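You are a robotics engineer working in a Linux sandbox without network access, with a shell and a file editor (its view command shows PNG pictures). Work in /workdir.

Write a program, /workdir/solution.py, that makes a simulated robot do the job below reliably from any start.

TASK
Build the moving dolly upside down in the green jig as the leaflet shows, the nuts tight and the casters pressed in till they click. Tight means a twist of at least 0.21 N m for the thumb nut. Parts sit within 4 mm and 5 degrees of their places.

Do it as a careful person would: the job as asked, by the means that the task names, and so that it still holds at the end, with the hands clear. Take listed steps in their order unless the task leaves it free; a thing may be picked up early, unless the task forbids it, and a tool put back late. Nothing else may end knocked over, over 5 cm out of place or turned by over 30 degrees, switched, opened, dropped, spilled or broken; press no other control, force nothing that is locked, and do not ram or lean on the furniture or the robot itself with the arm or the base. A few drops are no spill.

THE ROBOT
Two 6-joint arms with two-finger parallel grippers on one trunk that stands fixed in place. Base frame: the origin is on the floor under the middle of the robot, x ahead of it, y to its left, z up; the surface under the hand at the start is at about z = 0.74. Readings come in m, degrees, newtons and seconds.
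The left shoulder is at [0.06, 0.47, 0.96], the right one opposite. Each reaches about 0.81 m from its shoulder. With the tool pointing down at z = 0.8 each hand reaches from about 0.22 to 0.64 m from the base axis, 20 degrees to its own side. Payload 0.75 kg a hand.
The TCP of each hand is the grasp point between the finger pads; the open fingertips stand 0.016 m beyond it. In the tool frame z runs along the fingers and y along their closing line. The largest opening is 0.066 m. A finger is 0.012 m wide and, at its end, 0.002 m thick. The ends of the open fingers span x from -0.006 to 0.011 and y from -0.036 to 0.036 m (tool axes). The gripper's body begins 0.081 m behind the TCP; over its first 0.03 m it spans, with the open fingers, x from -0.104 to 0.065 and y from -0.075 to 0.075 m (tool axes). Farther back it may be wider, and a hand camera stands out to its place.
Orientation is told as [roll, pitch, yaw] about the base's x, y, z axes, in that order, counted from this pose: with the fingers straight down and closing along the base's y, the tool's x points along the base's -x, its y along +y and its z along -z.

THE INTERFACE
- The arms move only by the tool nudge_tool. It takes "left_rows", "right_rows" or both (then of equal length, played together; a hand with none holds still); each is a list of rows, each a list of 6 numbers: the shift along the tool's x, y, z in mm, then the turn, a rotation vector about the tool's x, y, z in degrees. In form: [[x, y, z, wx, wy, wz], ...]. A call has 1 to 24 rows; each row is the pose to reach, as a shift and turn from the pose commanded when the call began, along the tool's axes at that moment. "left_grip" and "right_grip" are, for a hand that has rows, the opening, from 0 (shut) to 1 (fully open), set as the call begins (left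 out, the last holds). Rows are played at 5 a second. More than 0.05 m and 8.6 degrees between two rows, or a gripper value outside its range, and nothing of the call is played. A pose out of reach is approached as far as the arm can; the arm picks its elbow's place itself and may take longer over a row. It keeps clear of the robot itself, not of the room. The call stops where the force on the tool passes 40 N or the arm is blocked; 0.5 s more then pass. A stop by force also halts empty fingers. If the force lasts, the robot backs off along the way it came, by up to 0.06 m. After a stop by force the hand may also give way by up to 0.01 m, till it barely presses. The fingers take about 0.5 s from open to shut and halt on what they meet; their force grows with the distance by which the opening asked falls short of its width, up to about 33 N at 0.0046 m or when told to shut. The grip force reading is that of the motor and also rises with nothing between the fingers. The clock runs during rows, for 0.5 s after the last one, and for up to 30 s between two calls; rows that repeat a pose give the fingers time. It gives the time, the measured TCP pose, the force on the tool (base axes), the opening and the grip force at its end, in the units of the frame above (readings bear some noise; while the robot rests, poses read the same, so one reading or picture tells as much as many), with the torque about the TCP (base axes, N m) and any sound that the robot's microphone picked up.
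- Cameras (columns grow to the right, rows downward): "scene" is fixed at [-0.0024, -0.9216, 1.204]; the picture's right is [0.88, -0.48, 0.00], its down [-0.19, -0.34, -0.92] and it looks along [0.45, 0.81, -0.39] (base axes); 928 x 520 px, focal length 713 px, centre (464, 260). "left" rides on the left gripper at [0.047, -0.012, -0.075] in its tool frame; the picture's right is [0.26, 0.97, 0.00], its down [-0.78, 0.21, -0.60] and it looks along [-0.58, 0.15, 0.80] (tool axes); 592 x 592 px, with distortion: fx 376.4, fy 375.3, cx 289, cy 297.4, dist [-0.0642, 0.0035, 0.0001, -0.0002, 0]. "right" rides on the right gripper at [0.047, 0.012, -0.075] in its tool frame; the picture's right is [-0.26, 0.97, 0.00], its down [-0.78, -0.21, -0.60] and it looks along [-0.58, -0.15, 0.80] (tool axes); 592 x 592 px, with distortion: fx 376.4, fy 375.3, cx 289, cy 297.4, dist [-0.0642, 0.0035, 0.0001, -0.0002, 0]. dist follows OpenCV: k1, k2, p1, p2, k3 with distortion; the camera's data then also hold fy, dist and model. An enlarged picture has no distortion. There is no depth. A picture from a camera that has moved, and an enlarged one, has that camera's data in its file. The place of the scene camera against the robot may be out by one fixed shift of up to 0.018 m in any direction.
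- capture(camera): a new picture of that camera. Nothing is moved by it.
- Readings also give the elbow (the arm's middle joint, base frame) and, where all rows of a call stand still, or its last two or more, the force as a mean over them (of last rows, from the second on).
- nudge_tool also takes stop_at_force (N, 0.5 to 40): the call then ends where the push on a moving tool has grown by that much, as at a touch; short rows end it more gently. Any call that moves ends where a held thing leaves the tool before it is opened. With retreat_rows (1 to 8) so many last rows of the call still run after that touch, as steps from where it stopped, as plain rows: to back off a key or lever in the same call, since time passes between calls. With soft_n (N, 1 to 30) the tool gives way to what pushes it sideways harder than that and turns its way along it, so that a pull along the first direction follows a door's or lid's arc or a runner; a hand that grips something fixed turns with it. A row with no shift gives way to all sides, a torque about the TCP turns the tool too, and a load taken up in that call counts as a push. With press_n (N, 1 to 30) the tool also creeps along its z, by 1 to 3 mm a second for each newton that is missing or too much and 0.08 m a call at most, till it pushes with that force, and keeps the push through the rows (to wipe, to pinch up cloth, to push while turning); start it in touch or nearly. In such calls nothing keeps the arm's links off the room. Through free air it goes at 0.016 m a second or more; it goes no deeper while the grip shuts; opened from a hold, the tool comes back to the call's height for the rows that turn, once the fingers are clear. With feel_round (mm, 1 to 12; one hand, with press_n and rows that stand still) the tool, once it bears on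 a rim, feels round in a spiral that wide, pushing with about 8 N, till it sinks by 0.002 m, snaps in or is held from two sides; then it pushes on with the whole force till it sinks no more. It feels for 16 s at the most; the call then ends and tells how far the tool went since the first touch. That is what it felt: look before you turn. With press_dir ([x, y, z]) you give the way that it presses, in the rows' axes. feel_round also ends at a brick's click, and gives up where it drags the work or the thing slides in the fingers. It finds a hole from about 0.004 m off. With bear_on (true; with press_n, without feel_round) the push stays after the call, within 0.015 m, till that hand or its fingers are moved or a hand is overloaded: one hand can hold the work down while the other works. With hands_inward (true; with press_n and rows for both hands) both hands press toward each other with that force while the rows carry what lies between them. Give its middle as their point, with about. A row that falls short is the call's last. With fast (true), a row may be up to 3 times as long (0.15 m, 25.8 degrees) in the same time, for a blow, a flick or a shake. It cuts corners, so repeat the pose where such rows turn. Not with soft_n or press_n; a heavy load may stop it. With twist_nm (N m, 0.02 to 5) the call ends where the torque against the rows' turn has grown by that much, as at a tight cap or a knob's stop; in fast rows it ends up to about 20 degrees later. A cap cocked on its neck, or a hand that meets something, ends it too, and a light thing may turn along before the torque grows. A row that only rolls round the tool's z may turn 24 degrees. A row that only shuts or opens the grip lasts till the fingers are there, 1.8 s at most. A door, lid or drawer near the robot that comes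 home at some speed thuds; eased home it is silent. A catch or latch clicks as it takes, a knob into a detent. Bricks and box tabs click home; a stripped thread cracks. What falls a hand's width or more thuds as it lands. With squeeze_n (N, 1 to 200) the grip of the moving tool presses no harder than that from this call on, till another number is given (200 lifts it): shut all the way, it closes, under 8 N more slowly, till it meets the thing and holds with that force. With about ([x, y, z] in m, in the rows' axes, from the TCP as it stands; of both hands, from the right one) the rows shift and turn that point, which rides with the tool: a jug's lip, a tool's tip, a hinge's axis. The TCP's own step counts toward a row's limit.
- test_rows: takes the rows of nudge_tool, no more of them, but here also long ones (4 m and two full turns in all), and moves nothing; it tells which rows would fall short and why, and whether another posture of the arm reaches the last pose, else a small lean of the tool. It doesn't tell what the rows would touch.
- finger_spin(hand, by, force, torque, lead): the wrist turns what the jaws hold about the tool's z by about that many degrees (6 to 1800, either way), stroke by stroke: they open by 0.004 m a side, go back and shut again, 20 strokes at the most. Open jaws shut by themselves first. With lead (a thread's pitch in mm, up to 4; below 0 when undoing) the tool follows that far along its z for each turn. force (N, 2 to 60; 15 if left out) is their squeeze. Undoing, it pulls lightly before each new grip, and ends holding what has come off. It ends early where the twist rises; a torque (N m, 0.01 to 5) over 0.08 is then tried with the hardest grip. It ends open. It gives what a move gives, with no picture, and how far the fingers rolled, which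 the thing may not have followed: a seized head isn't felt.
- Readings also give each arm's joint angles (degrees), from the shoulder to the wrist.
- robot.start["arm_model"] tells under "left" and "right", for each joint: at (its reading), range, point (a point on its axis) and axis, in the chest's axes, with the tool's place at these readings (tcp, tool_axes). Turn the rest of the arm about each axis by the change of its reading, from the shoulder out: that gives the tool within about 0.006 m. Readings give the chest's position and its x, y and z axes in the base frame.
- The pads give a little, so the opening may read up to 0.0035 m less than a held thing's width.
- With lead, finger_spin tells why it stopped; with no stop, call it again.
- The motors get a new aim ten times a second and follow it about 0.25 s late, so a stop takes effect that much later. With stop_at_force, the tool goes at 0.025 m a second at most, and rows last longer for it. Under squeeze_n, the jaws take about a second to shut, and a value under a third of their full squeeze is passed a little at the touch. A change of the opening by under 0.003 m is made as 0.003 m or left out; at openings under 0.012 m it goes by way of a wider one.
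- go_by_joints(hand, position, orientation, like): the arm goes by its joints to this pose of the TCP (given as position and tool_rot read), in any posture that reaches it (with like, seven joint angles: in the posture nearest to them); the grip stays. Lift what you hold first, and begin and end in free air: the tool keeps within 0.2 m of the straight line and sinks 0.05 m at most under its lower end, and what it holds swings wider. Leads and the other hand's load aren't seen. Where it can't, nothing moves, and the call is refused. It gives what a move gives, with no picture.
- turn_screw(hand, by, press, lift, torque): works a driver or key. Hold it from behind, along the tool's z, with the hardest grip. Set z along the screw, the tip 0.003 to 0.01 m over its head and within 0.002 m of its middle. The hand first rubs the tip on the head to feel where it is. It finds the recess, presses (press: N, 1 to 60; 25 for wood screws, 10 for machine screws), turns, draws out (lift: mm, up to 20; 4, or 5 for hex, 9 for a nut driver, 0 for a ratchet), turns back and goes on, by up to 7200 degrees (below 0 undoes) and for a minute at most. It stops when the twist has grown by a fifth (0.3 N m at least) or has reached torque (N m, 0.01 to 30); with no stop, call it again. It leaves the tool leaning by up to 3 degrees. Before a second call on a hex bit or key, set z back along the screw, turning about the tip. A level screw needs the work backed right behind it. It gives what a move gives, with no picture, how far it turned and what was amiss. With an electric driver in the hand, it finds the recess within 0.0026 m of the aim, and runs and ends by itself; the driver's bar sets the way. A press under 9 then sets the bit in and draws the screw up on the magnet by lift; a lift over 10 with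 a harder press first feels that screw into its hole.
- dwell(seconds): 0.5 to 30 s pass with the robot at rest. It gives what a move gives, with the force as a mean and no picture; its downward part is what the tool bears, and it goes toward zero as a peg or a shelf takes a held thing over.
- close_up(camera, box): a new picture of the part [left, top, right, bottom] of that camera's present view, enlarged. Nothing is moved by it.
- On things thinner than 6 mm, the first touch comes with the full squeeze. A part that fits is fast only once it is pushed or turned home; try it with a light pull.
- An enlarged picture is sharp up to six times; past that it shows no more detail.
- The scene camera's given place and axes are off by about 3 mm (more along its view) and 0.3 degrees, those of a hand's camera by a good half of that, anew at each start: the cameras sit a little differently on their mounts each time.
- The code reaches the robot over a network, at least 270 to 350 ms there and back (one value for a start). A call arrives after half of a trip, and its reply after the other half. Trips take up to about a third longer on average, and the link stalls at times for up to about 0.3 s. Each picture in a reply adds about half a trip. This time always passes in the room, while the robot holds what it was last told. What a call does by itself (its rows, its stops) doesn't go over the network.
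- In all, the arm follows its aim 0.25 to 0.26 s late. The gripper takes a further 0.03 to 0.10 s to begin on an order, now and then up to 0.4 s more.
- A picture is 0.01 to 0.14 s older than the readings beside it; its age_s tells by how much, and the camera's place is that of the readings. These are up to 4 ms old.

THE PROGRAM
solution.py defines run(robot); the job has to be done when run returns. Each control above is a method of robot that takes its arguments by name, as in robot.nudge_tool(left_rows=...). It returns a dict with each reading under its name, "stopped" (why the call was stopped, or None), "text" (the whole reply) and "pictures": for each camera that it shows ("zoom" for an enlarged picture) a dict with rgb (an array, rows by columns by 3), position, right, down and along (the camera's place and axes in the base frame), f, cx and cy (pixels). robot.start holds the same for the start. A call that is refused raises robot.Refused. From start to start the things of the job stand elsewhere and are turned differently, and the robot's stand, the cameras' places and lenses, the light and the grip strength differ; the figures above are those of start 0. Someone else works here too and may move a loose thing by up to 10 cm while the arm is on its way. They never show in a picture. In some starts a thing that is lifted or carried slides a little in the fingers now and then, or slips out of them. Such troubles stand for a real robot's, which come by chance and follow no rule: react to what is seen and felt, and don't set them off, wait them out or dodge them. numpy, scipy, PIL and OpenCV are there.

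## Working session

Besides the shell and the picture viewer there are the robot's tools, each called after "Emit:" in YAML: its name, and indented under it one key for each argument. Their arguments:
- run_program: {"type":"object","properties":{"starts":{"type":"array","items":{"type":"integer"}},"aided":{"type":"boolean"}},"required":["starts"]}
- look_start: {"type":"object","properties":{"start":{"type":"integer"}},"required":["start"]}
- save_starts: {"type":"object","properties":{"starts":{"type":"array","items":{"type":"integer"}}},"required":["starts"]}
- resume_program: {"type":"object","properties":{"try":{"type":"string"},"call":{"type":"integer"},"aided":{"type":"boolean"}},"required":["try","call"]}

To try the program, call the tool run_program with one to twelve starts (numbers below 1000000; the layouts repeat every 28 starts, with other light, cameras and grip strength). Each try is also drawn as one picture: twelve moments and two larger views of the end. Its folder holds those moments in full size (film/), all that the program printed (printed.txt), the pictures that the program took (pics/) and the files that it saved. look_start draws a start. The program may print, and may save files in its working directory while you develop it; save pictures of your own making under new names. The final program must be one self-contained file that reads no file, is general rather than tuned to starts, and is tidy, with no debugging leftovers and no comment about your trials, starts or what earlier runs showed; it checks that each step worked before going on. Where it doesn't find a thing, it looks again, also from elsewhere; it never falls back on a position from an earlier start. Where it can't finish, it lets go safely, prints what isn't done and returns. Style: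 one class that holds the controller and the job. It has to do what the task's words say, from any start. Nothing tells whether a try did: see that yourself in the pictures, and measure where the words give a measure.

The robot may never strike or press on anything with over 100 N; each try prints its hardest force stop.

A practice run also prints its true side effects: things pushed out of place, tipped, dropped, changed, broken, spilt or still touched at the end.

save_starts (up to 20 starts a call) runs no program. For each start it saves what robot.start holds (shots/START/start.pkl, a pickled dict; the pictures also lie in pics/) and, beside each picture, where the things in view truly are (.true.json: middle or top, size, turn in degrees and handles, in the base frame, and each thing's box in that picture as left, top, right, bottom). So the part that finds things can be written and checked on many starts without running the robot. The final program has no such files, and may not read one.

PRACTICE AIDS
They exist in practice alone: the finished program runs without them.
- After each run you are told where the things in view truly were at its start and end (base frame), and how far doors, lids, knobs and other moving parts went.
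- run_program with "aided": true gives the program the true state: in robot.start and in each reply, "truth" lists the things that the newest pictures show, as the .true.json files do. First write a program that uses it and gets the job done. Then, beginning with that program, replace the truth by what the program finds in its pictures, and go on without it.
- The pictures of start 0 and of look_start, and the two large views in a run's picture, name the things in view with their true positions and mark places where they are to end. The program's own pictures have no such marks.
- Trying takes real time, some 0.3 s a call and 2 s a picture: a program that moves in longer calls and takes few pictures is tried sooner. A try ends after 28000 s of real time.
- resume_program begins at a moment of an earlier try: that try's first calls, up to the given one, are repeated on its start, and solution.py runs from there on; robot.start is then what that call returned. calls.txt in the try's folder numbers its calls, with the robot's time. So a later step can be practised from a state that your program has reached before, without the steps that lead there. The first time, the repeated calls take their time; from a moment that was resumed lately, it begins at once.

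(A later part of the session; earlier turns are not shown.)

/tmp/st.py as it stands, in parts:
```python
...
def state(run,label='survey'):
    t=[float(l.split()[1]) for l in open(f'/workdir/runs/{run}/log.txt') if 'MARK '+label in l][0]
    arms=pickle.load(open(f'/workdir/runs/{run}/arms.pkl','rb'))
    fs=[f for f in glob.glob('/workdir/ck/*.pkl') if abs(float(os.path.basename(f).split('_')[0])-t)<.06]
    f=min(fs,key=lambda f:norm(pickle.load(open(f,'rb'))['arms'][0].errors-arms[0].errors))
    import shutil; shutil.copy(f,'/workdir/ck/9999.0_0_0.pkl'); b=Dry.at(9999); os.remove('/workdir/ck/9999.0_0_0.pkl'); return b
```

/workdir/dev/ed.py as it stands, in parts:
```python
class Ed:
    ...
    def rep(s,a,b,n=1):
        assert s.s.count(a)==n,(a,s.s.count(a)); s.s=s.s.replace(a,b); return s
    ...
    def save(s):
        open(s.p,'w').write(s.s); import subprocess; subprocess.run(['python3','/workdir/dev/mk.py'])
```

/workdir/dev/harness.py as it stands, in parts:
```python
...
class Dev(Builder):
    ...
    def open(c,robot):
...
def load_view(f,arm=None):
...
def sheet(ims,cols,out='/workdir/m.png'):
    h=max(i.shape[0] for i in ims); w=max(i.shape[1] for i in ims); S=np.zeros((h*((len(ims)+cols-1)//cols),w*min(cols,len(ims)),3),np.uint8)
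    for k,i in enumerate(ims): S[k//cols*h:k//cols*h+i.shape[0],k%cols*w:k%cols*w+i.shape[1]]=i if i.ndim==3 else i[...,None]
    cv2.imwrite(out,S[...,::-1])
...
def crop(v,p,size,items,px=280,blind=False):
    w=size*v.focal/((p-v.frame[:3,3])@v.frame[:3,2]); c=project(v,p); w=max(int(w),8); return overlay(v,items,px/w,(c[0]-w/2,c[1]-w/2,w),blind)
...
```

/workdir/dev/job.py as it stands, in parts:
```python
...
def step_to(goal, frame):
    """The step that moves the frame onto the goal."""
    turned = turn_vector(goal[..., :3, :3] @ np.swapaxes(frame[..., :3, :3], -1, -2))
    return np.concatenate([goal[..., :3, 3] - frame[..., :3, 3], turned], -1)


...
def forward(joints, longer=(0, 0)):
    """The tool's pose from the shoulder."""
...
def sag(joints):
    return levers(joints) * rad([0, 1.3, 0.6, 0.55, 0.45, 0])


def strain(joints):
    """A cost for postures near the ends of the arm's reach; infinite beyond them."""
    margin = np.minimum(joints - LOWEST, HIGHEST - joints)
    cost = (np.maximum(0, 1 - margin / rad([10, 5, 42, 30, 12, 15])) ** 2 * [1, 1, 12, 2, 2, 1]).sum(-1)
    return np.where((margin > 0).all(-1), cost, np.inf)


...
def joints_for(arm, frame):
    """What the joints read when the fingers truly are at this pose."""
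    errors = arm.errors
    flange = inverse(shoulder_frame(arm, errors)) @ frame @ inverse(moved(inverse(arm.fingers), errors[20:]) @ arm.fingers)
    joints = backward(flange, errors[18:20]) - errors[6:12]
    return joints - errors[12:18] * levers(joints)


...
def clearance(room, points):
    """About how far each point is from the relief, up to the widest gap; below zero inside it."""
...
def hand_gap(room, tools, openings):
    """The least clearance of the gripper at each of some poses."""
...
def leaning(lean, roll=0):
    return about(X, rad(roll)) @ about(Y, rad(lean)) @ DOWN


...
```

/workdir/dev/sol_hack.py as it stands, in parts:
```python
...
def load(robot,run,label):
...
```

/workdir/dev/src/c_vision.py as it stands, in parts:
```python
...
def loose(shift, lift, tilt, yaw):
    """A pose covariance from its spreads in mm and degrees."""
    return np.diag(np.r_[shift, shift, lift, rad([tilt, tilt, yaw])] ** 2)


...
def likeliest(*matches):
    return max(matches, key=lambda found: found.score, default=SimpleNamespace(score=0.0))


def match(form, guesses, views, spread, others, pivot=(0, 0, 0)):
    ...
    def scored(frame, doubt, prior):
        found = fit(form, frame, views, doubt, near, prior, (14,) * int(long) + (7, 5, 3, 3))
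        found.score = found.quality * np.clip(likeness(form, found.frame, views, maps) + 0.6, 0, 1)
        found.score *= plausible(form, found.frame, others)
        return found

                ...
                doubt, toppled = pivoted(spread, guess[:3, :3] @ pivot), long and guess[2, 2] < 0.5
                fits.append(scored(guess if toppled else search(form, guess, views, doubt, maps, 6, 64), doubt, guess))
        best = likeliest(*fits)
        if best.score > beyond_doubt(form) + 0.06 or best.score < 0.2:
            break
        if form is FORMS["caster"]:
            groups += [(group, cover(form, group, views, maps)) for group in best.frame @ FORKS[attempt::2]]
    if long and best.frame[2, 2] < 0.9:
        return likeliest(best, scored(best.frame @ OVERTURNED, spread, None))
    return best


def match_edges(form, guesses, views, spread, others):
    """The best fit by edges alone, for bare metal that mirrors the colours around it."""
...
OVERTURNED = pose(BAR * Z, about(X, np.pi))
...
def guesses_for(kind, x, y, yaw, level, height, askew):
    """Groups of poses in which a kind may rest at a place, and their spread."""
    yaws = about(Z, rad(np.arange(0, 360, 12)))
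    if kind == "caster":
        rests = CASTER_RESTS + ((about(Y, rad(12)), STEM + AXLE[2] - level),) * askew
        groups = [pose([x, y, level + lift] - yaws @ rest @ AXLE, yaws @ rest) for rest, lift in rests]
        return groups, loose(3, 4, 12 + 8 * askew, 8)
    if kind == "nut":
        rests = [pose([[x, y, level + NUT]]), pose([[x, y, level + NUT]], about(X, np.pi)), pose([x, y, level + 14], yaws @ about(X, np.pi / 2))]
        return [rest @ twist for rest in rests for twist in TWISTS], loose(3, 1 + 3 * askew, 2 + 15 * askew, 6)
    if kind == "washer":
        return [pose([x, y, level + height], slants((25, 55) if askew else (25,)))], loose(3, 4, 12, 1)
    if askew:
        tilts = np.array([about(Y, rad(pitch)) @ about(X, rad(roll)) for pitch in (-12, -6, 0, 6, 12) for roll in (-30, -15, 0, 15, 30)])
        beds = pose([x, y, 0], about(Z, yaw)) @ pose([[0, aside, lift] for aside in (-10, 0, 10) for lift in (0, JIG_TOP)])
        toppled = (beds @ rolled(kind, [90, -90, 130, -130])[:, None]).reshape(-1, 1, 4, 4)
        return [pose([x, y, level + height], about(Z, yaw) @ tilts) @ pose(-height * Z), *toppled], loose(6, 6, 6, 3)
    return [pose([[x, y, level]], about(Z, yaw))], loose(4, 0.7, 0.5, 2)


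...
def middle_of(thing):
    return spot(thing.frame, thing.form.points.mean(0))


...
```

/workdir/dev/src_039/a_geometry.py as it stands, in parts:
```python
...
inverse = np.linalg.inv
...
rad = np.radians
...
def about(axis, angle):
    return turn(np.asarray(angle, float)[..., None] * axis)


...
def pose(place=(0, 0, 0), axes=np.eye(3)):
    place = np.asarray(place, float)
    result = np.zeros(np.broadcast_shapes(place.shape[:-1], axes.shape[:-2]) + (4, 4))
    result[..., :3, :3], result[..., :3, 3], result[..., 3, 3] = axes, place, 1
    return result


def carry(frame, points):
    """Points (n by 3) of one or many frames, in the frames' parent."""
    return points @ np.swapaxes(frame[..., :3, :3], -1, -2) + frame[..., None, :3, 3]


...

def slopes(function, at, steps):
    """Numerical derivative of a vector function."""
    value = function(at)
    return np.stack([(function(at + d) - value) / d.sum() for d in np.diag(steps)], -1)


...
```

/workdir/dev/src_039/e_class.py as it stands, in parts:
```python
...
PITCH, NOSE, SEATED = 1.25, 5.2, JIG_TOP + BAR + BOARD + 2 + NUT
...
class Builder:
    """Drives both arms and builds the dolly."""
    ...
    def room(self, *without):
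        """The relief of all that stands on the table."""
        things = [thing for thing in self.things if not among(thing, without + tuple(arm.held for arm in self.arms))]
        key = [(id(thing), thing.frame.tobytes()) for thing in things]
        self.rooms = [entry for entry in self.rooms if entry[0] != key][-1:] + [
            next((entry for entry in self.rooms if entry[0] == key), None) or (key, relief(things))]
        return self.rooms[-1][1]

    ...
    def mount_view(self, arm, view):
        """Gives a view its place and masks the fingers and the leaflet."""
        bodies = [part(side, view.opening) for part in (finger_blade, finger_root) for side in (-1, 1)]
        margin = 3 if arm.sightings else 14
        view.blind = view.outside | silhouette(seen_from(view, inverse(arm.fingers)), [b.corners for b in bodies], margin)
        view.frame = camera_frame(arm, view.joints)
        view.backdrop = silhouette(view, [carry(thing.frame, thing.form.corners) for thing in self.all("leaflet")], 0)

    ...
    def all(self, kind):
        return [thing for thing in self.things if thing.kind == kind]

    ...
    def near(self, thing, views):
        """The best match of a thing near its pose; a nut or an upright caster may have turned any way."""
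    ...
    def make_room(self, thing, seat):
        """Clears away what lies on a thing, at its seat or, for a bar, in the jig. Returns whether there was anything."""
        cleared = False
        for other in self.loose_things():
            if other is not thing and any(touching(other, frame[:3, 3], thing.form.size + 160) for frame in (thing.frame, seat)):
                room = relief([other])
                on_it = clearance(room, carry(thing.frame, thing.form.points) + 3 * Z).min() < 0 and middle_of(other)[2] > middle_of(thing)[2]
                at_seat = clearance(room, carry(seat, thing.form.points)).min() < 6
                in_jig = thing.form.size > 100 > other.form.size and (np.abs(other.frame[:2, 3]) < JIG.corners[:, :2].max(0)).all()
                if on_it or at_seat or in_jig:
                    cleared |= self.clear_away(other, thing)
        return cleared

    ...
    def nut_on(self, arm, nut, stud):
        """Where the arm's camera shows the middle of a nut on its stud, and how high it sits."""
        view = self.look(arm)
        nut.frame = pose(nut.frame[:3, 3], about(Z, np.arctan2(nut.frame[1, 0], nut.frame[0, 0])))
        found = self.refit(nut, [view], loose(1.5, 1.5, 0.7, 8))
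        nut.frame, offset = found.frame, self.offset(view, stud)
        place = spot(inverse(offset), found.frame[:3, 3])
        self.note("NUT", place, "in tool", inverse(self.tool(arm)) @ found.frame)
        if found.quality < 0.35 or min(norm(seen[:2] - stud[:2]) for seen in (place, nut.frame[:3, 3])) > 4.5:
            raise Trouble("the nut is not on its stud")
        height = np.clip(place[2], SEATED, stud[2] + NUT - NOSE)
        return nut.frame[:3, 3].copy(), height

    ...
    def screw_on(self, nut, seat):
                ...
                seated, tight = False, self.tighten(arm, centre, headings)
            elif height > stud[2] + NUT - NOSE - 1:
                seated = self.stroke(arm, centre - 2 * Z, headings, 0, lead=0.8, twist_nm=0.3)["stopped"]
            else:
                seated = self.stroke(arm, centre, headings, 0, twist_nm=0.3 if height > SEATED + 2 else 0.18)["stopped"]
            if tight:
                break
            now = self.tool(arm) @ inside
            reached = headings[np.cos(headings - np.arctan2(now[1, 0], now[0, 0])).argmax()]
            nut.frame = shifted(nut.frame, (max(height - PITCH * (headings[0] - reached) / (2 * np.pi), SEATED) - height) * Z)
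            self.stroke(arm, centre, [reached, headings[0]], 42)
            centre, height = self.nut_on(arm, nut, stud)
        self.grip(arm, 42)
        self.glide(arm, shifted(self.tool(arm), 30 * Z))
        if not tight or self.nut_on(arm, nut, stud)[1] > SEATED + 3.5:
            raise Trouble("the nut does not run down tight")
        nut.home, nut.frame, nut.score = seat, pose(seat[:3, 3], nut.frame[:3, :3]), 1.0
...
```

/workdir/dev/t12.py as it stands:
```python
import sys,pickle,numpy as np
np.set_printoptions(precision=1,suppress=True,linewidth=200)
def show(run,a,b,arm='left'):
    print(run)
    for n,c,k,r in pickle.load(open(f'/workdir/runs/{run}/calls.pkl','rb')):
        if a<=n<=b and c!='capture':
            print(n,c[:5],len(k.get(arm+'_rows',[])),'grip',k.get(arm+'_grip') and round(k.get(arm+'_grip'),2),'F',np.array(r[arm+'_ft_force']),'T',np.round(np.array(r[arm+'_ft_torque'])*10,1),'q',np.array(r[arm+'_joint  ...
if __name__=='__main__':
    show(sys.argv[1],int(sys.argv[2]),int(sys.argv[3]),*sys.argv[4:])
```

```bash
cd /workdir/dev; cat > e1.py <<'E'
from ed import Ed
Ed('c_vision.py').rep('''CASTER_RESTS + ((about(Y, rad(12)), STEM + AXLE[2] - level),) * askew''','''CASTER_RESTS + ((np.eye(3), RACK_TOP + AXLE[2] - level),) * askew''').rep('''        return likeliest(best, scored(best.frame @ OVERTURNED, spread, None))
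''','''        return likeliest(best, scored(best.frame @ OVERTURNED, spread, None))
    if long and best.frame[2, 3] < 1.5 and best.frame[2, 2] < np.cos(rad(1.5)):
        flat = scored(levelled(best.frame), loose(3, 1, 0.3, 2), None)
        return flat if flat.score > best.score - 0.1 else best
''').save()
Ed('a_geometry.py').rep('''def slopes(''','''def heading_of(frame):
    return np.arctan2(frame[1, 0], frame[0, 0])


def levelled(frame):
    """The frame without its tilt."""
    return pose(frame[:3, 3], about(Z, heading_of(frame)))


def slopes(''').save()
Ed('e_class.py').rep('''                on_it = clearance(room, carry(thing.frame, thing.form.points) + 3 * Z).min() < 0 and middle_of(other)[2] > middle_of(thing)[2]
''','''                raised = np.maximum(carry(thing.frame, thing.form.points) + 3 * Z, [-np.inf, -np.inf, 1])
                on_it = clearance(room, raised).min() < 0 and middle_of(other)[2] > middle_of(thing)[2]
''').rep('''pose(nut.frame[:3, 3], about(Z, np.arctan2(nut.frame[1, 0], nut.frame[0, 0])))''','levelled(nut.frame)').rep('np.arctan2(now[1, 0], now[0, 0])','heading_of(now)').save()
E
PYTHONPATH=. python3 e1.py; cat > t15.py <<'E'
import sys; sys.path.insert(0,'/workdir/dev')
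from st import *
run='039_start27'
b=state(run,'lay_bars')
arms={a.name:a for a in b.arms}
def V(run,ns):
    out=[]
    for n in ns:
        f=f'/workdir/runs/{run}/v{n:04d}.pkl'; v=load_view(f,arms[pickle.load(open(f,'rb'))['arm']]); b.mount_view(arms[v.arm],v); out.append(v)
    return out
allv=sorted(int(f[-8:-4]) for f in glob.glob(f'/workdir/runs/{run}/v*.pkl'))
t=min(b.all('board'),key=lambda t:abs(t.frame[1,3]-210))
ims=[]
for a,c in ((287,294),(588,595),(1106,1113),(1624,1631)):
    vs=V(run,[n for n in allv if a<n<=c]); f=Builder.near(b,t,vs)
    ims+=[crop(v,f.frame[:3,3],400,[(t.form,f.frame)],400) for v in vs]
sheet(ims[:3],3)
b=state('039_start41','lay_washers')
nut=b.all('nut')[0]; nut.frame=pose([78,100,68])
for arm in b.arms:
  for lean in (-60,-55,-50,-45,-40,-35,-30,-25,25,30,35,40,45,50,55):
    inside=inverse(pose(np.zeros(3), leaning(lean)) @ pose([-1.5, 0, -12.5]))
    h=-rad(np.arange(0,360,2.)); tools=pose([78,100,SEATED],about(Z,h))@inverse(inside); q=joints_for(arm,tools); gap=hand_gap(b.room(nut),tools,42); s=strain(q)
    ok=(gap>1)&(s<8)
    print(arm.name,lean,[int(2*(ok&(q[:,2]>rad(e))).sum()) for e in (0,30,35,40,45,50,55)],'max elbow %.0f'%np.degrees(q[ok,2].max(initial=0)),'gap %.1f'%gap[s<8].min(initial=99), 'wrist',np.degrees(q[ok][:,3:].min(0,initial=9)).round(),np.degrees(q[ok][:,3:].max(0,initial=-9)).round())
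E
python3 t15.py
```

```text
  0 c1 near board 0.67 <17.2 210.3 -0.3 | -0.1 0.1 0.2>
  0 c2 near board 0.72 <17.1 210.5 -0.4 | -0.1 0.1 0.2>
  0 c2 near board 0.69 <17.1 210.2 -0.6 | -0.3 0.1 0.2>
  0 c3 near board 0.72 <17.3 210.5 -0.5 | -0.0 0.1 0.2>
right -60 [20, 20, 20, 20, 20, 20, 20] max elbow 78 gap -16.7 wrist [-130.   16. -134.] [129.  29. 139.]
right -55 [46, 46, 46, 46, 44, 40, 36] max elbow 75 gap -7.9 wrist [ -88.   14. -100.] [95. 59. 98.]
right -50 [84, 84, 84, 80, 76, 68, 60] max elbow 72 gap 1.0 wrist [-56.  15. -84.] [62. 60. 83.]
right -45 [98, 98, 94, 90, 82, 74, 62] max elbow 68 gap 2.0 wrist [-43.  19. -77.] [49. 63. 75.]
right -40 [90, 90, 86, 82, 74, 62, 46] max elbow 62 gap 2.2 wrist [-34.  29. -68.] [41. 62. 67.]
right -35 [82, 82, 74, 66, 54, 38, 0] max elbow 55 gap 2.4 wrist [-26.  38. -58.] [33. 63. 57.]
right -30 [70, 64, 54, 42, 10, 0, 0] max elbow 45 gap 2.7 wrist [-18.  49. -47.] [24. 66. 45.]
right -25 [38, 20, 0, 0, 0, 0, 0] max elbow 32 gap 3.1 wrist [ -6.  62. -24.] [13. 66. 23.]
right 25 [26, 16, 0, 0, 0, 0, 0] max elbow 34 gap 4.3 wrist [  -8.   61. -165.] [ 15.  67. 166.]
right 30 [54, 52, 42, 30, 12, 0, 0] max elbow 46 gap 4.2 wrist [ -19.   49. -165.] [ 25.  66. 163.]
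right 35 [72, 72, 64, 56, 46, 32, 6] max elbow 55 gap 4.1 wrist [ -27.   38. -165.] [ 34.  65. 163.]
right 40 [84, 84, 80, 72, 64, 56, 42] max elbow 63 gap 4.1 wrist [ -35.   28. -165.] [ 41.  64. 163.]
right 45 [92, 92, 90, 84, 78, 70, 60] max elbow 68 gap 2.0 wrist [ -43.   19. -164.] [ 50.  63. 162.]
right 50 [14, 14, 14, 14, 14, 14, 14] max elbow 72 gap -9.2 wrist [ 57.  16. 102.] [ 64.  28. 118.]
right 55 [8, 8, 8, 8, 8, 8, 8] max elbow 74 gap -24.0 wrist [85. 19. 80.] [92. 25. 82.]
left -60 [56, 56, 56, 56, 54, 52, 48] max elbow 90 gap -1.0 wrist [-127.   22. -144.] [128.  69. 137.]
left -55 [108, 108, 108, 104, 100, 96, 88] max elbow 88 gap 1.7 wrist [-120.   14. -130.] [116.  71. 127.]
left -50 [100, 100, 100, 96, 92, 84, 78] max elbow 84 gap 1.8 wrist [-83.  16. -98.] [78. 71. 95.]
left -45 [108, 108, 108, 104, 96, 90, 82] max elbow 81 gap 2.0 wrist [-59.  14. -92.] [54. 71. 90.]
left -40 [130, 130, 126, 122, 114, 106, 98] max elbow 78 gap 2.2 wrist [-46.  16. -88.] [41. 72. 85.]
left -35 [130, 126, 122, 118, 110, 100, 90] max elbow 73 gap 2.4 wrist [-38.  25. -83.] [33. 75. 80.]
left -30 [126, 122, 116, 110, 100, 90, 74] max elbow 66 gap 2.7 wrist [-32.  34. -78.] [27. 75. 75.]
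left -25 [118, 114, 106, 96, 84, 70, 46] max elbow 59 gap 3.1 wrist [-26.  44. -70.] [21. 75. 68.]
left 25 [100, 96, 90, 80, 68, 56, 36] max elbow 60 gap 4.3 wrist [ -26.   44. -165.] [ 21.  74. 163.]
left 30 [112, 108, 104, 96, 88, 76, 64] max elbow 67 gap 4.2 wrist [ -32.   34. -166.] [ 27.  74. 164.]
left 35 [120, 118, 112, 108, 100, 92, 80] max elbow 73 gap 4.1 wrist [ -38.   25. -166.] [ 34.  74. 164.]
left 40 [124, 124, 120, 116, 108, 102, 92] max elbow 79 gap 4.1 wrist [ -47.   16. -166.] [ 42.  72. 164.]
left 45 [104, 104, 104, 100, 92, 88, 80] max elbow 81 gap 2.0 wrist [ -60.   16. -116.] [ 55.  71. 114.]
left 50 [50, 50, 50, 48, 46, 42, 40] max elbow 84 gap -9.2 wrist [-85.  16. -86.] [-55.  71. -84.]
left 55 [52, 52, 52, 52, 50, 48, 44] max elbow 88 gap -24.0 wrist [-122.   15.  -81.] [-62.  68. -51.]
```

View /workdir/m.png

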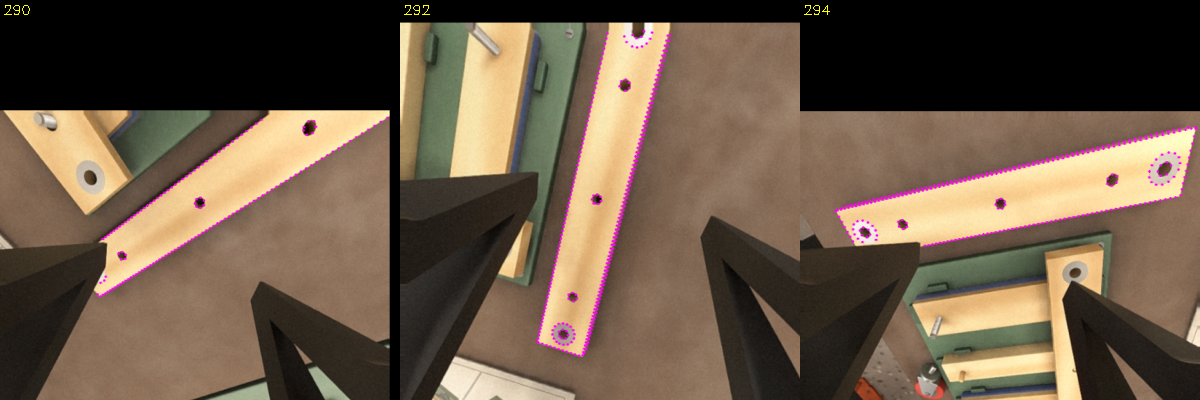

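```bash
cd /workdir/dev; cat > t16.py <<'E'
import re,glob,sys
for f in sorted(glob.glob('/workdir/runs/%s*/log.txt'%sys.argv[1])):
    cur=None
    for l in open(f):
        w=l.split()
        if len(w)<4: continue
        if w[3]=='sweep':
            cur=[f.split('/')[-2],w[4],w[10]] if (w[4]=='left' or len(sys.argv)>2) else None; out=[]
        elif cur and w[3]=='step': out.append('%s/%s'%(w[4].replace('0.','.'),w[5][:-1]))
        elif cur and w[3]=='NUT' and out and out[-1]!='|': out.append('|')
        elif cur and w[3] in('DONE','TROUBLE'):
            print(*cur,' '.join(out),w[3]); cur=None
E
python3 t16.py 035; python3 t16.py 039
```

```text
035_start29 left -40.0 .31/27.6 .23/27.6 .25/27.0 .21/26.1 .21/25.8 .34/25.8 .30/25.8 .33/25.8 .43/26.1 | DONE
035_start31 left -40.0 .30/27.8 .23/27.3 .20/26.6 .31/26.0 .34/25.8 .37/26.0 .51/26.0 | DONE
035_start35 left -35.0 .25/27.3 .16/26.7 .12/26.1 .28/25.8 .28/25.8 .30/25.8 .42/26.1 .29/26.7 .27/27.0 | DONE
035_start36 left -40.0 .39/27.8 .40/27.8 .28/27.4 .04/26.5 .18/26.0 .15/25.8 .20/26.0 .22/26.0 .18/26.0 .21/26.2 -.02/26.0 .11/25.1 .08/24.4 .10/23.7 .25/23.5 TROUBLE
035_start36 left -40.0 .45/27.1 | DONE
035_start38 left -40.0 .30/27.0 .39/27.0 .38/27.4 .56/27.7 | DONE
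035_start39 left -40.0 .34/27.9 .29/27.7 .23/27.2 .21/26.5 .28/25.9 .25/25.9 .16/26.0 .15/25.9 .34/26.5 .12/27.2 .18/27.7 .10/27.9 .02/27.9 .08/27.7 .02/27.2 -.06/26.5 .20/25.9 .53/26.0 | DONE
035_start42 left -40.0 .26/26.0 .32/25.6 .35/25.6 .43/25.6 | DONE
035_start43 left -35.0 .11/26.7 .01/26.7 -.01/26.7 .09/26.7 .10/26.7 -.02/26.7 .00/26.7 -.01/26.7 -.06/26.4 -.05/26.4 -.10/26.4 -.08/26.4 -.04/26.4 -.09/26.4 -.11/26.4 -.03/26.4 -.09/26.4 -.04/26.4 .04/26.4 .07/26.4 | .25/25.7 .32/25.7 .26/25.7 .34/26.0 .34/26.0 .33/26.0 .26/26.4 .34/26.7 .32/27.0 | DONE
035_start43 left 0.0 .07/26.0 .43/25.7 .61/26.0 | DONE
035_start47 left -30.0 .22/25.8 .31/25.8 .28/25.8 .37/25.8 .44/26.2 .41/26.2 .38/27.0 | DONE
035_start51 left -40.0 .16/26.4 .33/26.0 .43/26.0 | DONE
039_start26 left -30.0  TROUBLE
039_start26 left -35.0 .22/27.1 .12/26.5 .36/26.0 .39/25.9 .54/25.9 | DONE
039_start28 left -35.0 .30/27.8 .27/27.6 .12/27.4 .09/26.7 .07/26.0 .44/25.8 .42/26.0 .31/26.0 .50/26.0 | DONE
039_start30 left -40.0  TROUBLE
039_start30 left -35.0 .14/26.3 .41/25.9 .33/25.9 .33/25.9 .25/25.9 .25/25.9 .34/26.3 .30/26.3 .18/26.3 .18/26.6 .22/27.0 .27/27.4 .21/27.4 -.03/27.0 .09/26.3 .10/25.5 .22/25.5 .22/25.5 .33/25.5 -.07/24.1 | .17/25.9 .61/25.9 | DONE
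039_start32 left -35.0 .32/27.7 .38/27.7 .50/27.7 | DONE
039_start33 left -30.0 .40/25.9 .39/25.9 .51/25.9 | DONE
039_start37 left -40.0 .49/27.4 | DONE
039_start40 left -40.0 .26/27.6 .25/27.1 .17/26.5 .25/26.0 .20/25.8 .19/25.8 .34/26.0 .33/26.5 .22/26.9 .23/27.1 -.03/26.5 -.00/25.8 .10/25.1 .17/24.6 .08/24.6 .07/24.6 .18/24.6 .12/24.6 .34/24.6 -.15/11.7 TROUBLE
039_start40 left -35.0 .25/26.0 .59/26.0 | DONE
039_start41 left -35.0  TROUBLE
039_start41 left -40.0 .06/26.5 .17/25.8 .34/25.8 .35/25.8 .42/26.2 | TROUBLE
039_start41 left -35.0 .50/28.2 | TROUBLE
039_start41 left -40.0 .47/28.2 | TROUBLE
039_start41 left -35.0  TROUBLE
039_start41 left -40.0  TROUBLE
039_start44 left -30.0  TROUBLE
039_start44 left -30.0  TROUBLE
039_start44 left -35.0 .14/26.7 .07/26.7 .15/26.7 .30/26.7 .33/26.7 .21/26.7 .26/26.7 .21/26.7 .18/26.7 .14/26.7 .28/27.0 .32/27.3 .29/27.8 .25/27.8 .25/27.8 .14/27.5 .08/27.0 .06/26.1 .32/26.1 .51/26.1 | DONE
039_start45 left -40.0 .32/27.7 .28/27.3 .11/26.7 .26/26.0 .37/26.0 .21/26.0 .51/26.2 | DONE
039_start46 left -35.0 .24/27.1 .23/26.4 .37/25.9 .54/25.9 | DONE
```

```bash
cd /workdir/dev; W=130 ./lg 039_start41 "NUT|sweep|TROUBLE|>>|near|fetch|offset" | awk '$1>=378 && $1<=465' | grep -v offset | cut -c1-170; python3 t12.py 039_start41 396 406
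```

```text
378 769s sweep left <1.5 0.0 12.5 | 180.0 -35.0 180.0> [-340. -468.]
381 779s NUT [ 77.79 101.46  68.52] in tool <15.4 -0.4 36.8 | 145.5 1.2 -88.8>
386 794s NUT [ 78.13 101.21  67.86] in tool <1.1 -1.0 12.7 | 145.1 -3.2 -94.8>
389 806s NUT [ 78.18 101.29  67.37] in tool <1.3 -0.5 12.3 | 146.0 -8.2 -101.9>
392 819s NUT [ 78.11 101.36  67.05] in tool <1.7 0.7 13.2 | 147.2 -12.5 -108.7>
395 830s NUT [ 78.39 101.3   66.67] in tool <1.0 0.3 12.9 | 149.7 -17.9 -117.4>
398 842s NUT [ 78.32 101.18  66.09] in tool <2.5 -1.1 12.5 | 152.3 -22.3 -125.9>
401 854s NUT [ 78.51 101.27  65.53] in tool <1.8 -0.0 12.4 | 156.7 -26.7 -135.7>
402 860s   >> nudge_tool stopped in row 21 (left hand): the force on the tool passed its limit at 40 N (the readings are from afte
405 867s NUT [ 80.22 101.63  65.22] in tool <3.5 0.8 13.9 | 154.8 -25.1 -131.7>
405 867s TROUBLE the nut is not on its stud
415 894s near nut 0.74 <79.9 101.7 72.8 | 1.0 -2.3 -14.0>
415 894s sweep left <1.5 0.0 12.5 | 180.0 -40.0 180.0> [-340. -468.]
418 905s NUT [ 79.63 101.7   72.62] in tool <19.4 0.8 34.6 | 157.4 -31.7 -142.4>
423 920s NUT [ 80.48 100.6   72.37] in tool <1.1 -1.0 13.4 | 163.6 -35.0 -153.7>
426 933s NUT [ 80.8  100.16  71.84] in tool <1.9 -0.1 13.2 | 170.2 -37.1 -164.5>
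429 945s NUT [ 80.87 100.69  71.26] in tool <1.7 0.0 12.9 | 178.7 -38.2 -178.2>
432 956s NUT [ 80.72 100.81  70.97] in tool <1.1 -0.4 12.6 | -170.4 -37.2 163.5>
435 969s NUT [ 81.   100.64  70.2 ] in tool <1.9 -0.1 12.7 | -160.8 -33.7 147.7>
438 980s NUT [ 80.79 101.27  69.38] in tool <1.8 1.1 13.2 | -174.8 -37.9 171.5>
441 993s NUT [ 80.94 100.08  69.27] in tool <2.3 -1.1 12.6 | 170.1 -37.0 -164.4>
444 1005s NUT [ 80.67 100.49  69.04] in tool <1.2 1.2 13.3 | 162.2 -34.2 -150.2>
447 1017s NUT [80.69 99.14 68.83] in tool <2.0 -2.0 11.9 | 170.2 -36.9 -163.0>
448 1023s   >> nudge_tool stopped in row 12 (left hand): the torque grew by the amount asked; the commanded pose is now the measur
451 1028s NUT [80.79 98.39 68.86] in tool <1.9 -0.9 12.2 | 176.2 -37.8 -172.9>
460 1039s NUT [81.14 98.15 68.33] in tool <14.5 -0.6 30.8 | -172.8 -37.2 169.2>
460 1039s TROUBLE the nut is not on its stud
039_start41
396 nudge 21 grip 0.0 F [-14.9   9.9   1.6] T [-1.5  0.   2.2] q [ 33.   69.4  25.9  36.8  76.5 -79.1] p [527.3  27.6 823.6] w 26.2 
397 nudge 21 grip 0.64 F [-12.5  18.7   2.3] T [ 0.5 -1.  -1.5] q [ 53.6  68.   28.6 -32.4  74.9  82. ] p [517.9  23.1 814.7] w 42.2 
399 nudge 21 grip 0.0 F [-18.5  11.4   2.8] T [-0.3 -0.5  1.3] q [ 33.1  69.3  26.1  36.9  76.3 -79. ] p [526.9  26.9 823.3] w 25.8 
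400 nudge 21 grip 0.64 F [-6.7 10.6  1.8] T [ 1.5  0.1 -1.2] q [ 53.6  68.1  28.5 -32.2  74.6  82. ] p [517.9  21.9 813.8] w 42.2 
402 nudge 21 grip 0.0 F [-5.8  4.  -0.6] T [-2.3 -1.7  0.7] q [ 33.2  69.3  24.4  36.5  77.4 -79.1] p [526.8  25.6 830.9] w 26.5 stopped in row 21 (l
403 go_by 0 grip None F [-29.3  19.8   1.9] T [-1.5 -2.2 -0.7] q [ 33.3  69.   24.1  36.2  77.9 -79.1] p [526.8  25.9 835.7] w 26.5 
404 nudge 22 grip 0.64 F [-12.6  17.5   3. ] T [ 0.5 -0.3 -1.5] q [ 53.5  68.1  28.4 -32.6  74.8  82.4] p [518.9  23.2 815.2] w 42.2 
406 nudge 2 grip 0.79 F [-13.   17.9   4.5] T [ 0.1 -1.  -0.8] q [ 53.7  68.5  27.6 -32.4  75.3  82.4] p [518.1  22.  815.6] w 52.4 
```

```bash
cd /workdir/dev; W=130 ./lg 039_start44 | awk '$1>=358 && $1<=431' | grep -v offset | cut -c1-150; python3 t12.py 039_start44 362 369
```

```text
358 742s follow [0.2 0.2 -1.4 | 0.08 -0.09 0.29]
360 744s held nut 26.10 0.75 158 <77.9 99.9 71.2 | 0.0 -0.5 0.4> [0.0 0.0 0.1 | -0.02 -0.29 0.34]
360 744s over [0.5 0.4 1.9 | -0.06 -0.44 0.27]
360 744s tap [0. 0. 0.] [0.51 0.38] 3.29 0.00
362 748s sweep left <1.5 0.0 12.5 | 180.0 -30.0 180.0> [-340. -468.]
364 751s refit nut 0.79 243 <79.4 98.4 69.7 | 0.1 -0.2 -0.3> [2.1 -0.9 1.1 | 0.15 -0.16 -0.33]
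364 751s NUT [77.52 99.34 68.84] in tool <12.2 -5.2 32.2 | 168.1 -27.3 -156.3>
365 754s follow [2.7 1.6 -0.1 | -0.08 -0.05 0.79]
366 755s follow [-1.7 2.9 -4.0 | 0.37 0.67 -0.30]
369 767s refit nut 0.10 242 <80.2 98.1 70.3 | 0.0 0.1 12.0> [0.8 -0.3 1.1 | 0.02 0.14 12.33]
369 767s NUT [77.21 98.61 70.32] in tool <10.3 3.1 32.1 | 176.9 -30.8 -171.3>
369 767s TROUBLE the nut is not on its stud
380 795s near nut 0.00 None
380 795s seek nut 0.77 <77.3 56.5 59.7 | 179.9 -0.1 9.0>
380 795s plans inf 14.88 False 0
380 795s fetch nut left <-9.4 -6.8 -12.6 | 0.0 -50.0 -144.0> 27.70 <-18.7 333.1 13.8 | 90.0 0.0 -75.0>
383 812s refit nut 0.72 316 <76.9 58.0 59.8 | 179.8 -0.2 9.5> [-0.4 1.5 0.1 | -0.10 -0.09 0.54]
384 814s follow [-0.2 -0.4 17.2 | -0.87 -0.46 -0.21]
385 816s follow [0.3 -0.1 3.7 | 0.08 -0.37 0.03]
386 818s follow [-1.0 -0.2 0.9 | -0.30 0.32 0.11]
387 819s closed 25.80 28.10 [1.5 0.1 -0.3 | 0.21 -0.37 0.02]
389 821s held nut 25.80 0.71 227 <77.5 57.9 83.5 | -178.7 -1.0 8.7> [-0.4 -0.7 0.6 | 0.48 -0.70 -0.78]
389 821s bring 0.07 <-14.9 358.8 13.8 | -90.0 36.0 105.0>
392 829s held nut 25.80 0.71 230 <-14.0 356.3 58.9 | -94.8 38.3 101.9> [0.1 0.1 -1.2 | -0.35 -3.23 0.06]
393 831s follow [0.6 -2.0 15.0 | -1.20 -0.71 -0.05]
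397 837s near nut 0.45 <-17.0 363.9 12.3 | -83.3 50.4 114.5>
397 837s plans 5.59 5.59 False 0
397 837s fetch nut left <-6.1 -4.5 11.9 | 180.0 40.0 -144.0> 27.70 <77.3 99.3 68.6 | 0.0 0.0 0.0>
400 845s refit nut 0.63 188 <-16.0 364.4 12.1 | -86.2 62.5 109.3> [0.9 0.5 -0.3 | -10.59 -6.03 -2.73]
401 847s follow [0.7 -2.7 12.5 | -0.70 -0.84 -0.16]
402 849s follow [-0.8 1.9 1.6 | 0.18 0.09 0.01]
403 851s follow [-0.2 -0.1 0.8 | -0.19 -0.01 -0.27]
404 853s closed 26.70 27.90 [0.1 0.0 -1.0 | 0.17 0.12 0.29]
406 855s held nut 26.40 0.76 179 <-16.5 363.7 41.2 | -91.6 60.6 105.3> [-0.8 0.2 1.3 | 2.38 -2.05 -0.07]
406 855s bring 0.09 <77.3 99.3 68.6 | 0.0 0.0 -36.0>
409 864s held nut 26.40 0.79 175 <77.2 98.8 114.3 | 0.2 -1.0 -36.7> [0.5 0.1 -0.1 | 0.09 -0.38 -0.80]
410 866s follow [-1.6 -2.8 17.0 | -0.71 -0.66 -0.22]
411 868s follow [-1.2 -0.6 4.1 | -0.12 -0.05 -0.29]
413 870s held nut 26.40 0.75 176 <79.5 101.2 74.8 | 0.2 -0.2 -36.1> [0.3 0.0 -0.1 | 0.03 -0.10 -0.07]
413 870s over [1.0 0.5 5.2 | -0.18 -0.35 0.04]
413 870s tap [0. 0. 0.] [0.5  1.02] 0.01 0.00
414 873s follow [0.0 1.1 0.6 | -0.09 -0.14 0.22]
415 875s follow [-0.2 0.1 0.4 | 0.03 -0.16 -0.16]
417 877s held nut 26.40 0.76 179 <78.1 99.6 71.5 | 0.0 0.0 -36.4> [-0.1 -0.1 0.1 | -0.12 0.09 -0.15]
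417 877s over [-0.4 -1.0 1.9 | -0.15 -0.02 -0.27]
417 877s tap [-0.21 -0.47 -0.  ] [ 0.26 -1.11] 3.29 0.00
419 881s sweep left <1.5 0.0 12.5 | 180.0 -30.0 180.0> [-340. -468.]
421 883s refit nut 0.79 227 <80.3 98.6 69.8 | 0.1 -0.1 -36.2> [3.0 -0.7 1.2 | 0.05 -0.12 -0.16]
421 883s NUT [77.59 97.33 68.84] in tool <19.6 0.3 54.2 | 154.8 -17.2 -120.2>
422 886s follow [-0.9 0.1 16.2 | -0.70 -0.82 -0.25]
423 887s follow [1.2 -1.7 13.1 | -1.06 -0.53 0.11]
424 888s   >> nudge_tool stopped in row 1 (left hand): the force on the tool passed its limit at 40 N (the readings are from after
426 892s   >> nudge_tool stopped in row 4 (left hand): the force on the tool passed its limit at 40 N (the readings are from after
427 893s TROUBLE the left arm was stopped: stopped in row 4 (left hand): the force on the tool passed its limit at 40 N (the readi
429 896s   >> nudge_tool stopped in row 5 (left hand): the force on the tool passed its limit at 40 N (the readings are from after
430 897s TROUBLE the left arm was stopped: stopped in row 5 (left hand): the force on the tool passed its limit at 40 N (the readi
039_start44
362 nudge 6 grip None F [ 6.1 -4.  -5.1] T [-0.9 -1.2  1.3] q [45.1 43.6 66.8 -4.2 37.7 12.5] p [515.9  25.  862.4] w 42.0 
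363 nudge 11 grip 0.64 F [-13.1  17.1   1.1] T [-1.4  0.6 -0.4] q [ 52.6  66.3  24.7 -26.2  79.   76. ] p [513.8  19.6 843.8] w 42.0 
365 nudge 4 grip None F [-12.8  17.8   1.5] T [-0.9 -0.3  0.7] q [ 51.8  66.9  25.6 -24.4  76.1  76.9] p [518.8  17.2 831.9] w 42.0 
366 nudge 4 grip None F [-10.1  15.    0. ] T [-0.4  1.  -0.8] q [ 52.5  67.4  27.5 -26.2  75.2  77.1] p [513.9  18.1 817.4] w 42.0 
367 nudge 21 grip 0.0 F [-30.9  21.4   6.7] T [-0.8 -0.2 -0.4] q [ 34.9  66.8  25.9  32.   76.  -77.6] p [525.4  19.7 842.4] w 27.5 
368 nudge 21 grip 0.64 F [-12.6  18.8   1. ] T [-0.8  0.6 -1.7] q [ 53.   65.2  27.4 -26.9  75.4  77.3] p [514.8  12.1 843.6] w 41.5 
```

```bash
cd /workdir/dev; python3 - <<'E'
import pickle,numpy as np
from harness import *
C=pickle.load(open('/workdir/runs/039_start44/calls.pkl','rb'))
for n,c,k,r in C:
    if n in(367,368): print(n,r['text'],{a:b for a,b in k.items() if 'rows' not in a})
M=pickle.load(open('/workdir/runs/039_start44/moves.pkl','rb'))
for n,a,cmd,q in M:
    if 355<n<435 and a=='left': print(n,np.degrees(cmd[-1]).round(1),np.degrees(q-sag(q)-cmd[-1]).round(1),step_to(forward(q-sag(q)),forward(cmd[-1]))[:3].round(1))
E
```

```text
367 t: 762.0
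left_position: [0.5254, 0.0197, 0.8424]
left_tool_rot: [2.8, -33.5, -108.5]
left_ft_force: [-30.9, 21.4, 6.7]
left_ft_torque: [-0.08, -0.02, -0.04]
left_width: 0.0275
left_gripper_force: 28.1
left_joint angles: [34.9, 66.8, 0.0, 25.9, 32.0, 76.0, -77.6]
left_elbow: [0.3051, 0.2991, 1.0231]
right_position: [0.2486, -0.5039, 1.0412]
right_tool_rot: [-0.1, -5.3, -10.4]
right_ft_force: [0.9, 0.2, 0.8]
right_ft_torque: [0.02, -0.04, 0.03]
right_width: 0.036
right_gripper_force: 0.0
right_joint angles: [-10.1, -35.7, 0.0, 125.4, -0.1, 85.1, 0.3]
right_elbow: [-0.0652, -0.448, 1.2379]
left joints allow a turn about the tool's z of: [90.0, -250.0]
chest position: [0.0001, -0.0, 0.9598]
chest axes: [[1.0, 0.0, -0.0001], [0.0, 1.0, 0.0], [0.0001, 0.0, 1.0]] {'fast': np.False_, 'twist_nm': 0.3, 'left_grip': 0.0}
368 t: 767.8
left_position: [0.5148, 0.0121, 0.8436]
left_tool_rot: [-5.0, -28.7, 21.5]
left_ft_force: [-12.6, 18.8, 1.0]
left_ft_torque: [-0.08, 0.06, -0.17]
left_width: 0.0415
left_gripper_force: 0.0
left_joint angles: [53.0, 65.2, 0.0, 27.4, -26.9, 75.4, 77.3]
left_elbow: [0.2389, 0.2331, 1.0321]
right_position: [0.2485, -0.5039, 1.0412]
right_tool_rot: [-0.1, -5.3, -10.4]
right_ft_force: [0.7, 0.1, 0.4]
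right_ft_torque: [0.03, 0.02, 0.05]
right_width: 0.036
right_gripper_force: 0.2
right_joint angles: [-10.1, -35.7, 0.0, 125.4, -0.1, 85.1, 0.3]
right_elbow: [-0.0652, -0.448, 1.2379]
left joints allow a turn about the tool's z of: [250.0, -90.0]
chest position: [0.0001, -0.0, 0.9598]
chest axes: [[1.0, 0.0, 0.0], [0.0, 1.0, 0.0], [0.0, 0.0, 1.0]] {'fast': np.False_, 'left_grip': 0.6363636363636364}
357 [-44.8  43.9  68.8   2.   32.  -12.1] [ 0.4 -0.7  0.6 -0.5 -0.1  0.5] [1.8 4.  4.2]
358 [-45.3  45.   67.6   3.9  33.  -13.4] [ 0.3 -0.6  0.6  0.1 -0.2 -0.2] [1.9 3.7 2.7]
359 [-45.5  46.2  67.6   4.9  33.3 -13.9] [ 0.4 -0.7 -0.  -0.  -0.2  0.2] [4.7 1.6 8.8]
361 [-45.5  46.2  67.6   4.9  33.3 -13.9] [ 0.4 -0.7 -0.   0.1 -0.1 -0. ] [4.5 1.9 8. ]
362 [-45.5  41.6  65.4   4.   38.  -12.3] [ 0.4  0.7  0.9  0.2 -0.6 -0.3] [  0.8   5.5 -13.4]
363 [-53.   65.3  24.4  26.6  78.6 -76.1] [ 0.4 -0.3 -0.2 -0.1  0.5 -0. ] [2.8 3.3 4.1]
365 [-52.3  65.1  26.5  24.8  75.1 -77.1] [ 0.5  0.4 -1.5 -0.1  0.9  0.2] [4.4 3.  4.3]
366 [-53.1  66.9  25.4  26.9  75.5 -77.3] [ 0.6 -0.8  1.5 -0.4 -0.3  0.1] [2.2 5.4 0.1]
367 [-34.7  68.1  23.2 -32.   76.5  77.3] [-0.2 -2.6  2.2 -0.4 -0.6  0.3] [-1.5 -2.4 17.8]
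368 [-53.2  67.7  23.3  27.1  76.3 -77.2] [ 0.2 -3.9  3.6  0.1 -0.9 -0.1] [ 1.4  2.  23.1]
370 [-53.2  67.7  23.3  27.1  76.3 -77.2] [ 0.2 -3.3  2.4  0.2 -0.2 -0.2] [ 1.5  1.9 23.5]
371 [-55.8  60.   24.   27.1  82.1 -76.6] [ 0.  -1.6  1.4  0.4 -0.1  0.1] [-0.4  2.6  9.7]
372 [ 10.2 -36.  124.8  -0.1  85.    0.3] [ 1.5 -0.2 -1.6 -0.9  0.7  1.6] [2.  2.5 9.2]
382 [-52.8  45.1  73.7  56.2  20.6 -74. ] [-0.  -2.6  1.4 -0.2  0.1  0.3] [-1.5  2.1 20.2]
384 [-52.2  47.   73.3  50.7  20.1 -70.3] [ 0.3 -2.6  0.3 -1.2  0.   1.5] [ 3.5 -0.6 27. ]
385 [-52.6  49.3  73.5  58.4  19.5 -77.7] [ 0.2 -2.6  0.2 -0.7  0.4  1.2] [ 4.3 -1.1 27.1]
386 [-52.9  50.5  74.2  65.7  19.1 -84.9] [ 0.2 -2.7  0.4 -1.4  0.2  1.4] [ 3.7 -1.7 27.4]
387 [-52.9  50.5  74.2  65.7  19.1 -84.9] [ 0.2 -2.7  0.5 -1.4  0.1  1.5] [ 3.2 -1.5 26.7]
388 [-52.9  46.   73.4  58.8  20.7 -76.7] [ 0.1 -0.7  0.4 -2.8  0.6  2.7] [-1.1  3.7  1.7]
391 [-20.2  55.6  60.  -14.2 103.9 -42.6] [-0.3 -2.8  0.5 -0.5  0.2  0.1] [ 2.7 -5.2 20.5]
393 [-20.   60.8  55.1 -15.7 105.6 -41.6] [ 0.3 -2.9  1.6 -0.7  0.2  0.8] [ 0.9 -0.6 19.1]
394 [-20.5  64.3  52.9 -14.3 105.5 -43.3] [ 0.3 -2.8  1.2 -0.6  0.6  0.7] [ 2.6 -0.6 20.4]
395 [-20.5  64.3  52.9 -14.3 105.5 -43.3] [ 0.3 -2.5  0.8 -0.5  0.6  0.3] [ 3.4 -0.5 18.4]
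396 [-21.4  60.5  50.1 -15.7 110.5 -45.3] [ 0.3 -0.8  0.8 -0.3  0.6  0.5] [-1.8  2.4  5.8]
399 [-47.2  23.8 126.   77.6  40.9  46.4] [ 0.1 -1.7  0.  -1.2  0.6  1.1] [ 1.8  0.6 10.8]
401 [-45.   27.1 130.8  98.2  37.4  23. ] [-0.5 -2.8  0.7 -1.1 -0.1  1.5] [-0.8 -3.5 15.1]
402 [-44.4  31.9 132.3 107.3  38.3  11.4] [-0.3 -2.8  0.3 -1.1 -0.1  1.6] [ 3.2 -5.4 16.6]
403 [-44.3  33.8 132.5 111.5  39.2   5.8] [-0.2 -3.   0.5 -0.4 -0.3  1.2] [ 3.5 -5.9 17.2]
404 [-44.3  33.8 132.5 111.5  39.2   5.8] [-0.2 -3.   0.5 -0.4 -0.1  1.1] [ 3.7 -5.9 17.4]
405 [-44.9  26.6 133.  104.7  37.3  14.5] [ 0.1 -1.5  0.2 -1.1  0.1  0.9] [1.4 0.6 8.5]
408 [-54.7  49.   60.8  43.4  49.5 -81.2] [ 0.1 -2.3  0.5 -0.2  0.7  0.8] [ 0.8  1.8 21.1]
410 [-54.7  50.1  62.1  47.5  48.3 -85.4] [-0.5 -2.4  0.6 -0.1  0.5  0.2] [-3.6 -3.4 21.5]
411 [-54.2  52.3  61.1  45.8  47.9 -84.2] [-0.5 -2.6  1.  -0.1  0.4  0.3] [-4.2 -3.9 22.3]
412 [-53.9  53.6  60.1  44.8  47.8 -84.1] [-0.5 -2.9  1.1 -0.2  0.4  0.6] [-3.2 -3.5 24.4]
414 [-54.5  51.9  61.7  47.6  48.3 -85.9] [-0.5 -2.6  1.2  0.2  0.2 -0.2] [-3.6 -3.  21.2]
415 [-54.2  52.8  60.5  45.5  48.3 -84. ] [-0.5 -2.7  1.4  0.4  0.  -0.3] [-3.7 -3.2 21.5]
416 [-54.   53.9  59.7  44.3  48.1 -83.6] [-0.5 -2.6  1.2  0.2  0.2  0.4] [-3.4 -3.5 21.7]
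418 [-54.   53.9  59.7  44.3  48.1 -83.6] [-0.5 -2.5  1.1  0.1  0.2  0.3] [-3.2 -3.5 20.8]
419 [-53.9  49.4  58.7  41.9  51.  -79.3] [-0.4 -0.9  0.7 -0.   0.3 -0.1] [-4.6 -1.2  4.9]
420 [-52.6  65.3  23.6  26.4  78.7 -75.6] [-0.5 -3.6  3.   0.1 -0.8 -0.3] [-4.  -3.1 23. ]
422 [-52.2  65.4  26.1  24.7  75.3 -76.9] [ 0.1 -3.8  3.9  0.2 -1.3 -0.2] [ 0.4  1.9 20.6]
423 [-52.7  70.5  20.5  26.5  77.5 -76.7] [ 0.2 -4.6  3.7 -0.  -1.2 -0.3] [ 2.7 -0.7 30.5]
425 [-34.3  70.5  19.6 -32.3  78.   77.5] [ -18.3   -5.     2.1   59.    -0.4 -154.4] [ -9.1 -12.6  35.1]
428 [-52.5  65.7  23.   26.4  76.2 -76.8] [ 0.   0.1 -0.9  0.1  0.5  0.3] [ 0.8 -0.3  4.2]
431 [-53.3  64.9  19.9  26.2  79.5 -76.1] [ 0.  -1.  -2.2 -0.   1.5  0.3] [ 1.3 -0.7 23.5]
432 [-55.8  66.4  14.   26.5  90.8 -73. ] [ 0.4 -2.2  1.1 -0.2 -0.5 -0.4] [ 3.6  1.6 17.3]
433 [ 10.2 -36.  124.8  -0.1  84.9   0.3] [-0.1  0.1 -0.2  0.2 -0.3 -0.1] [1.9 0.8 0.8]
```

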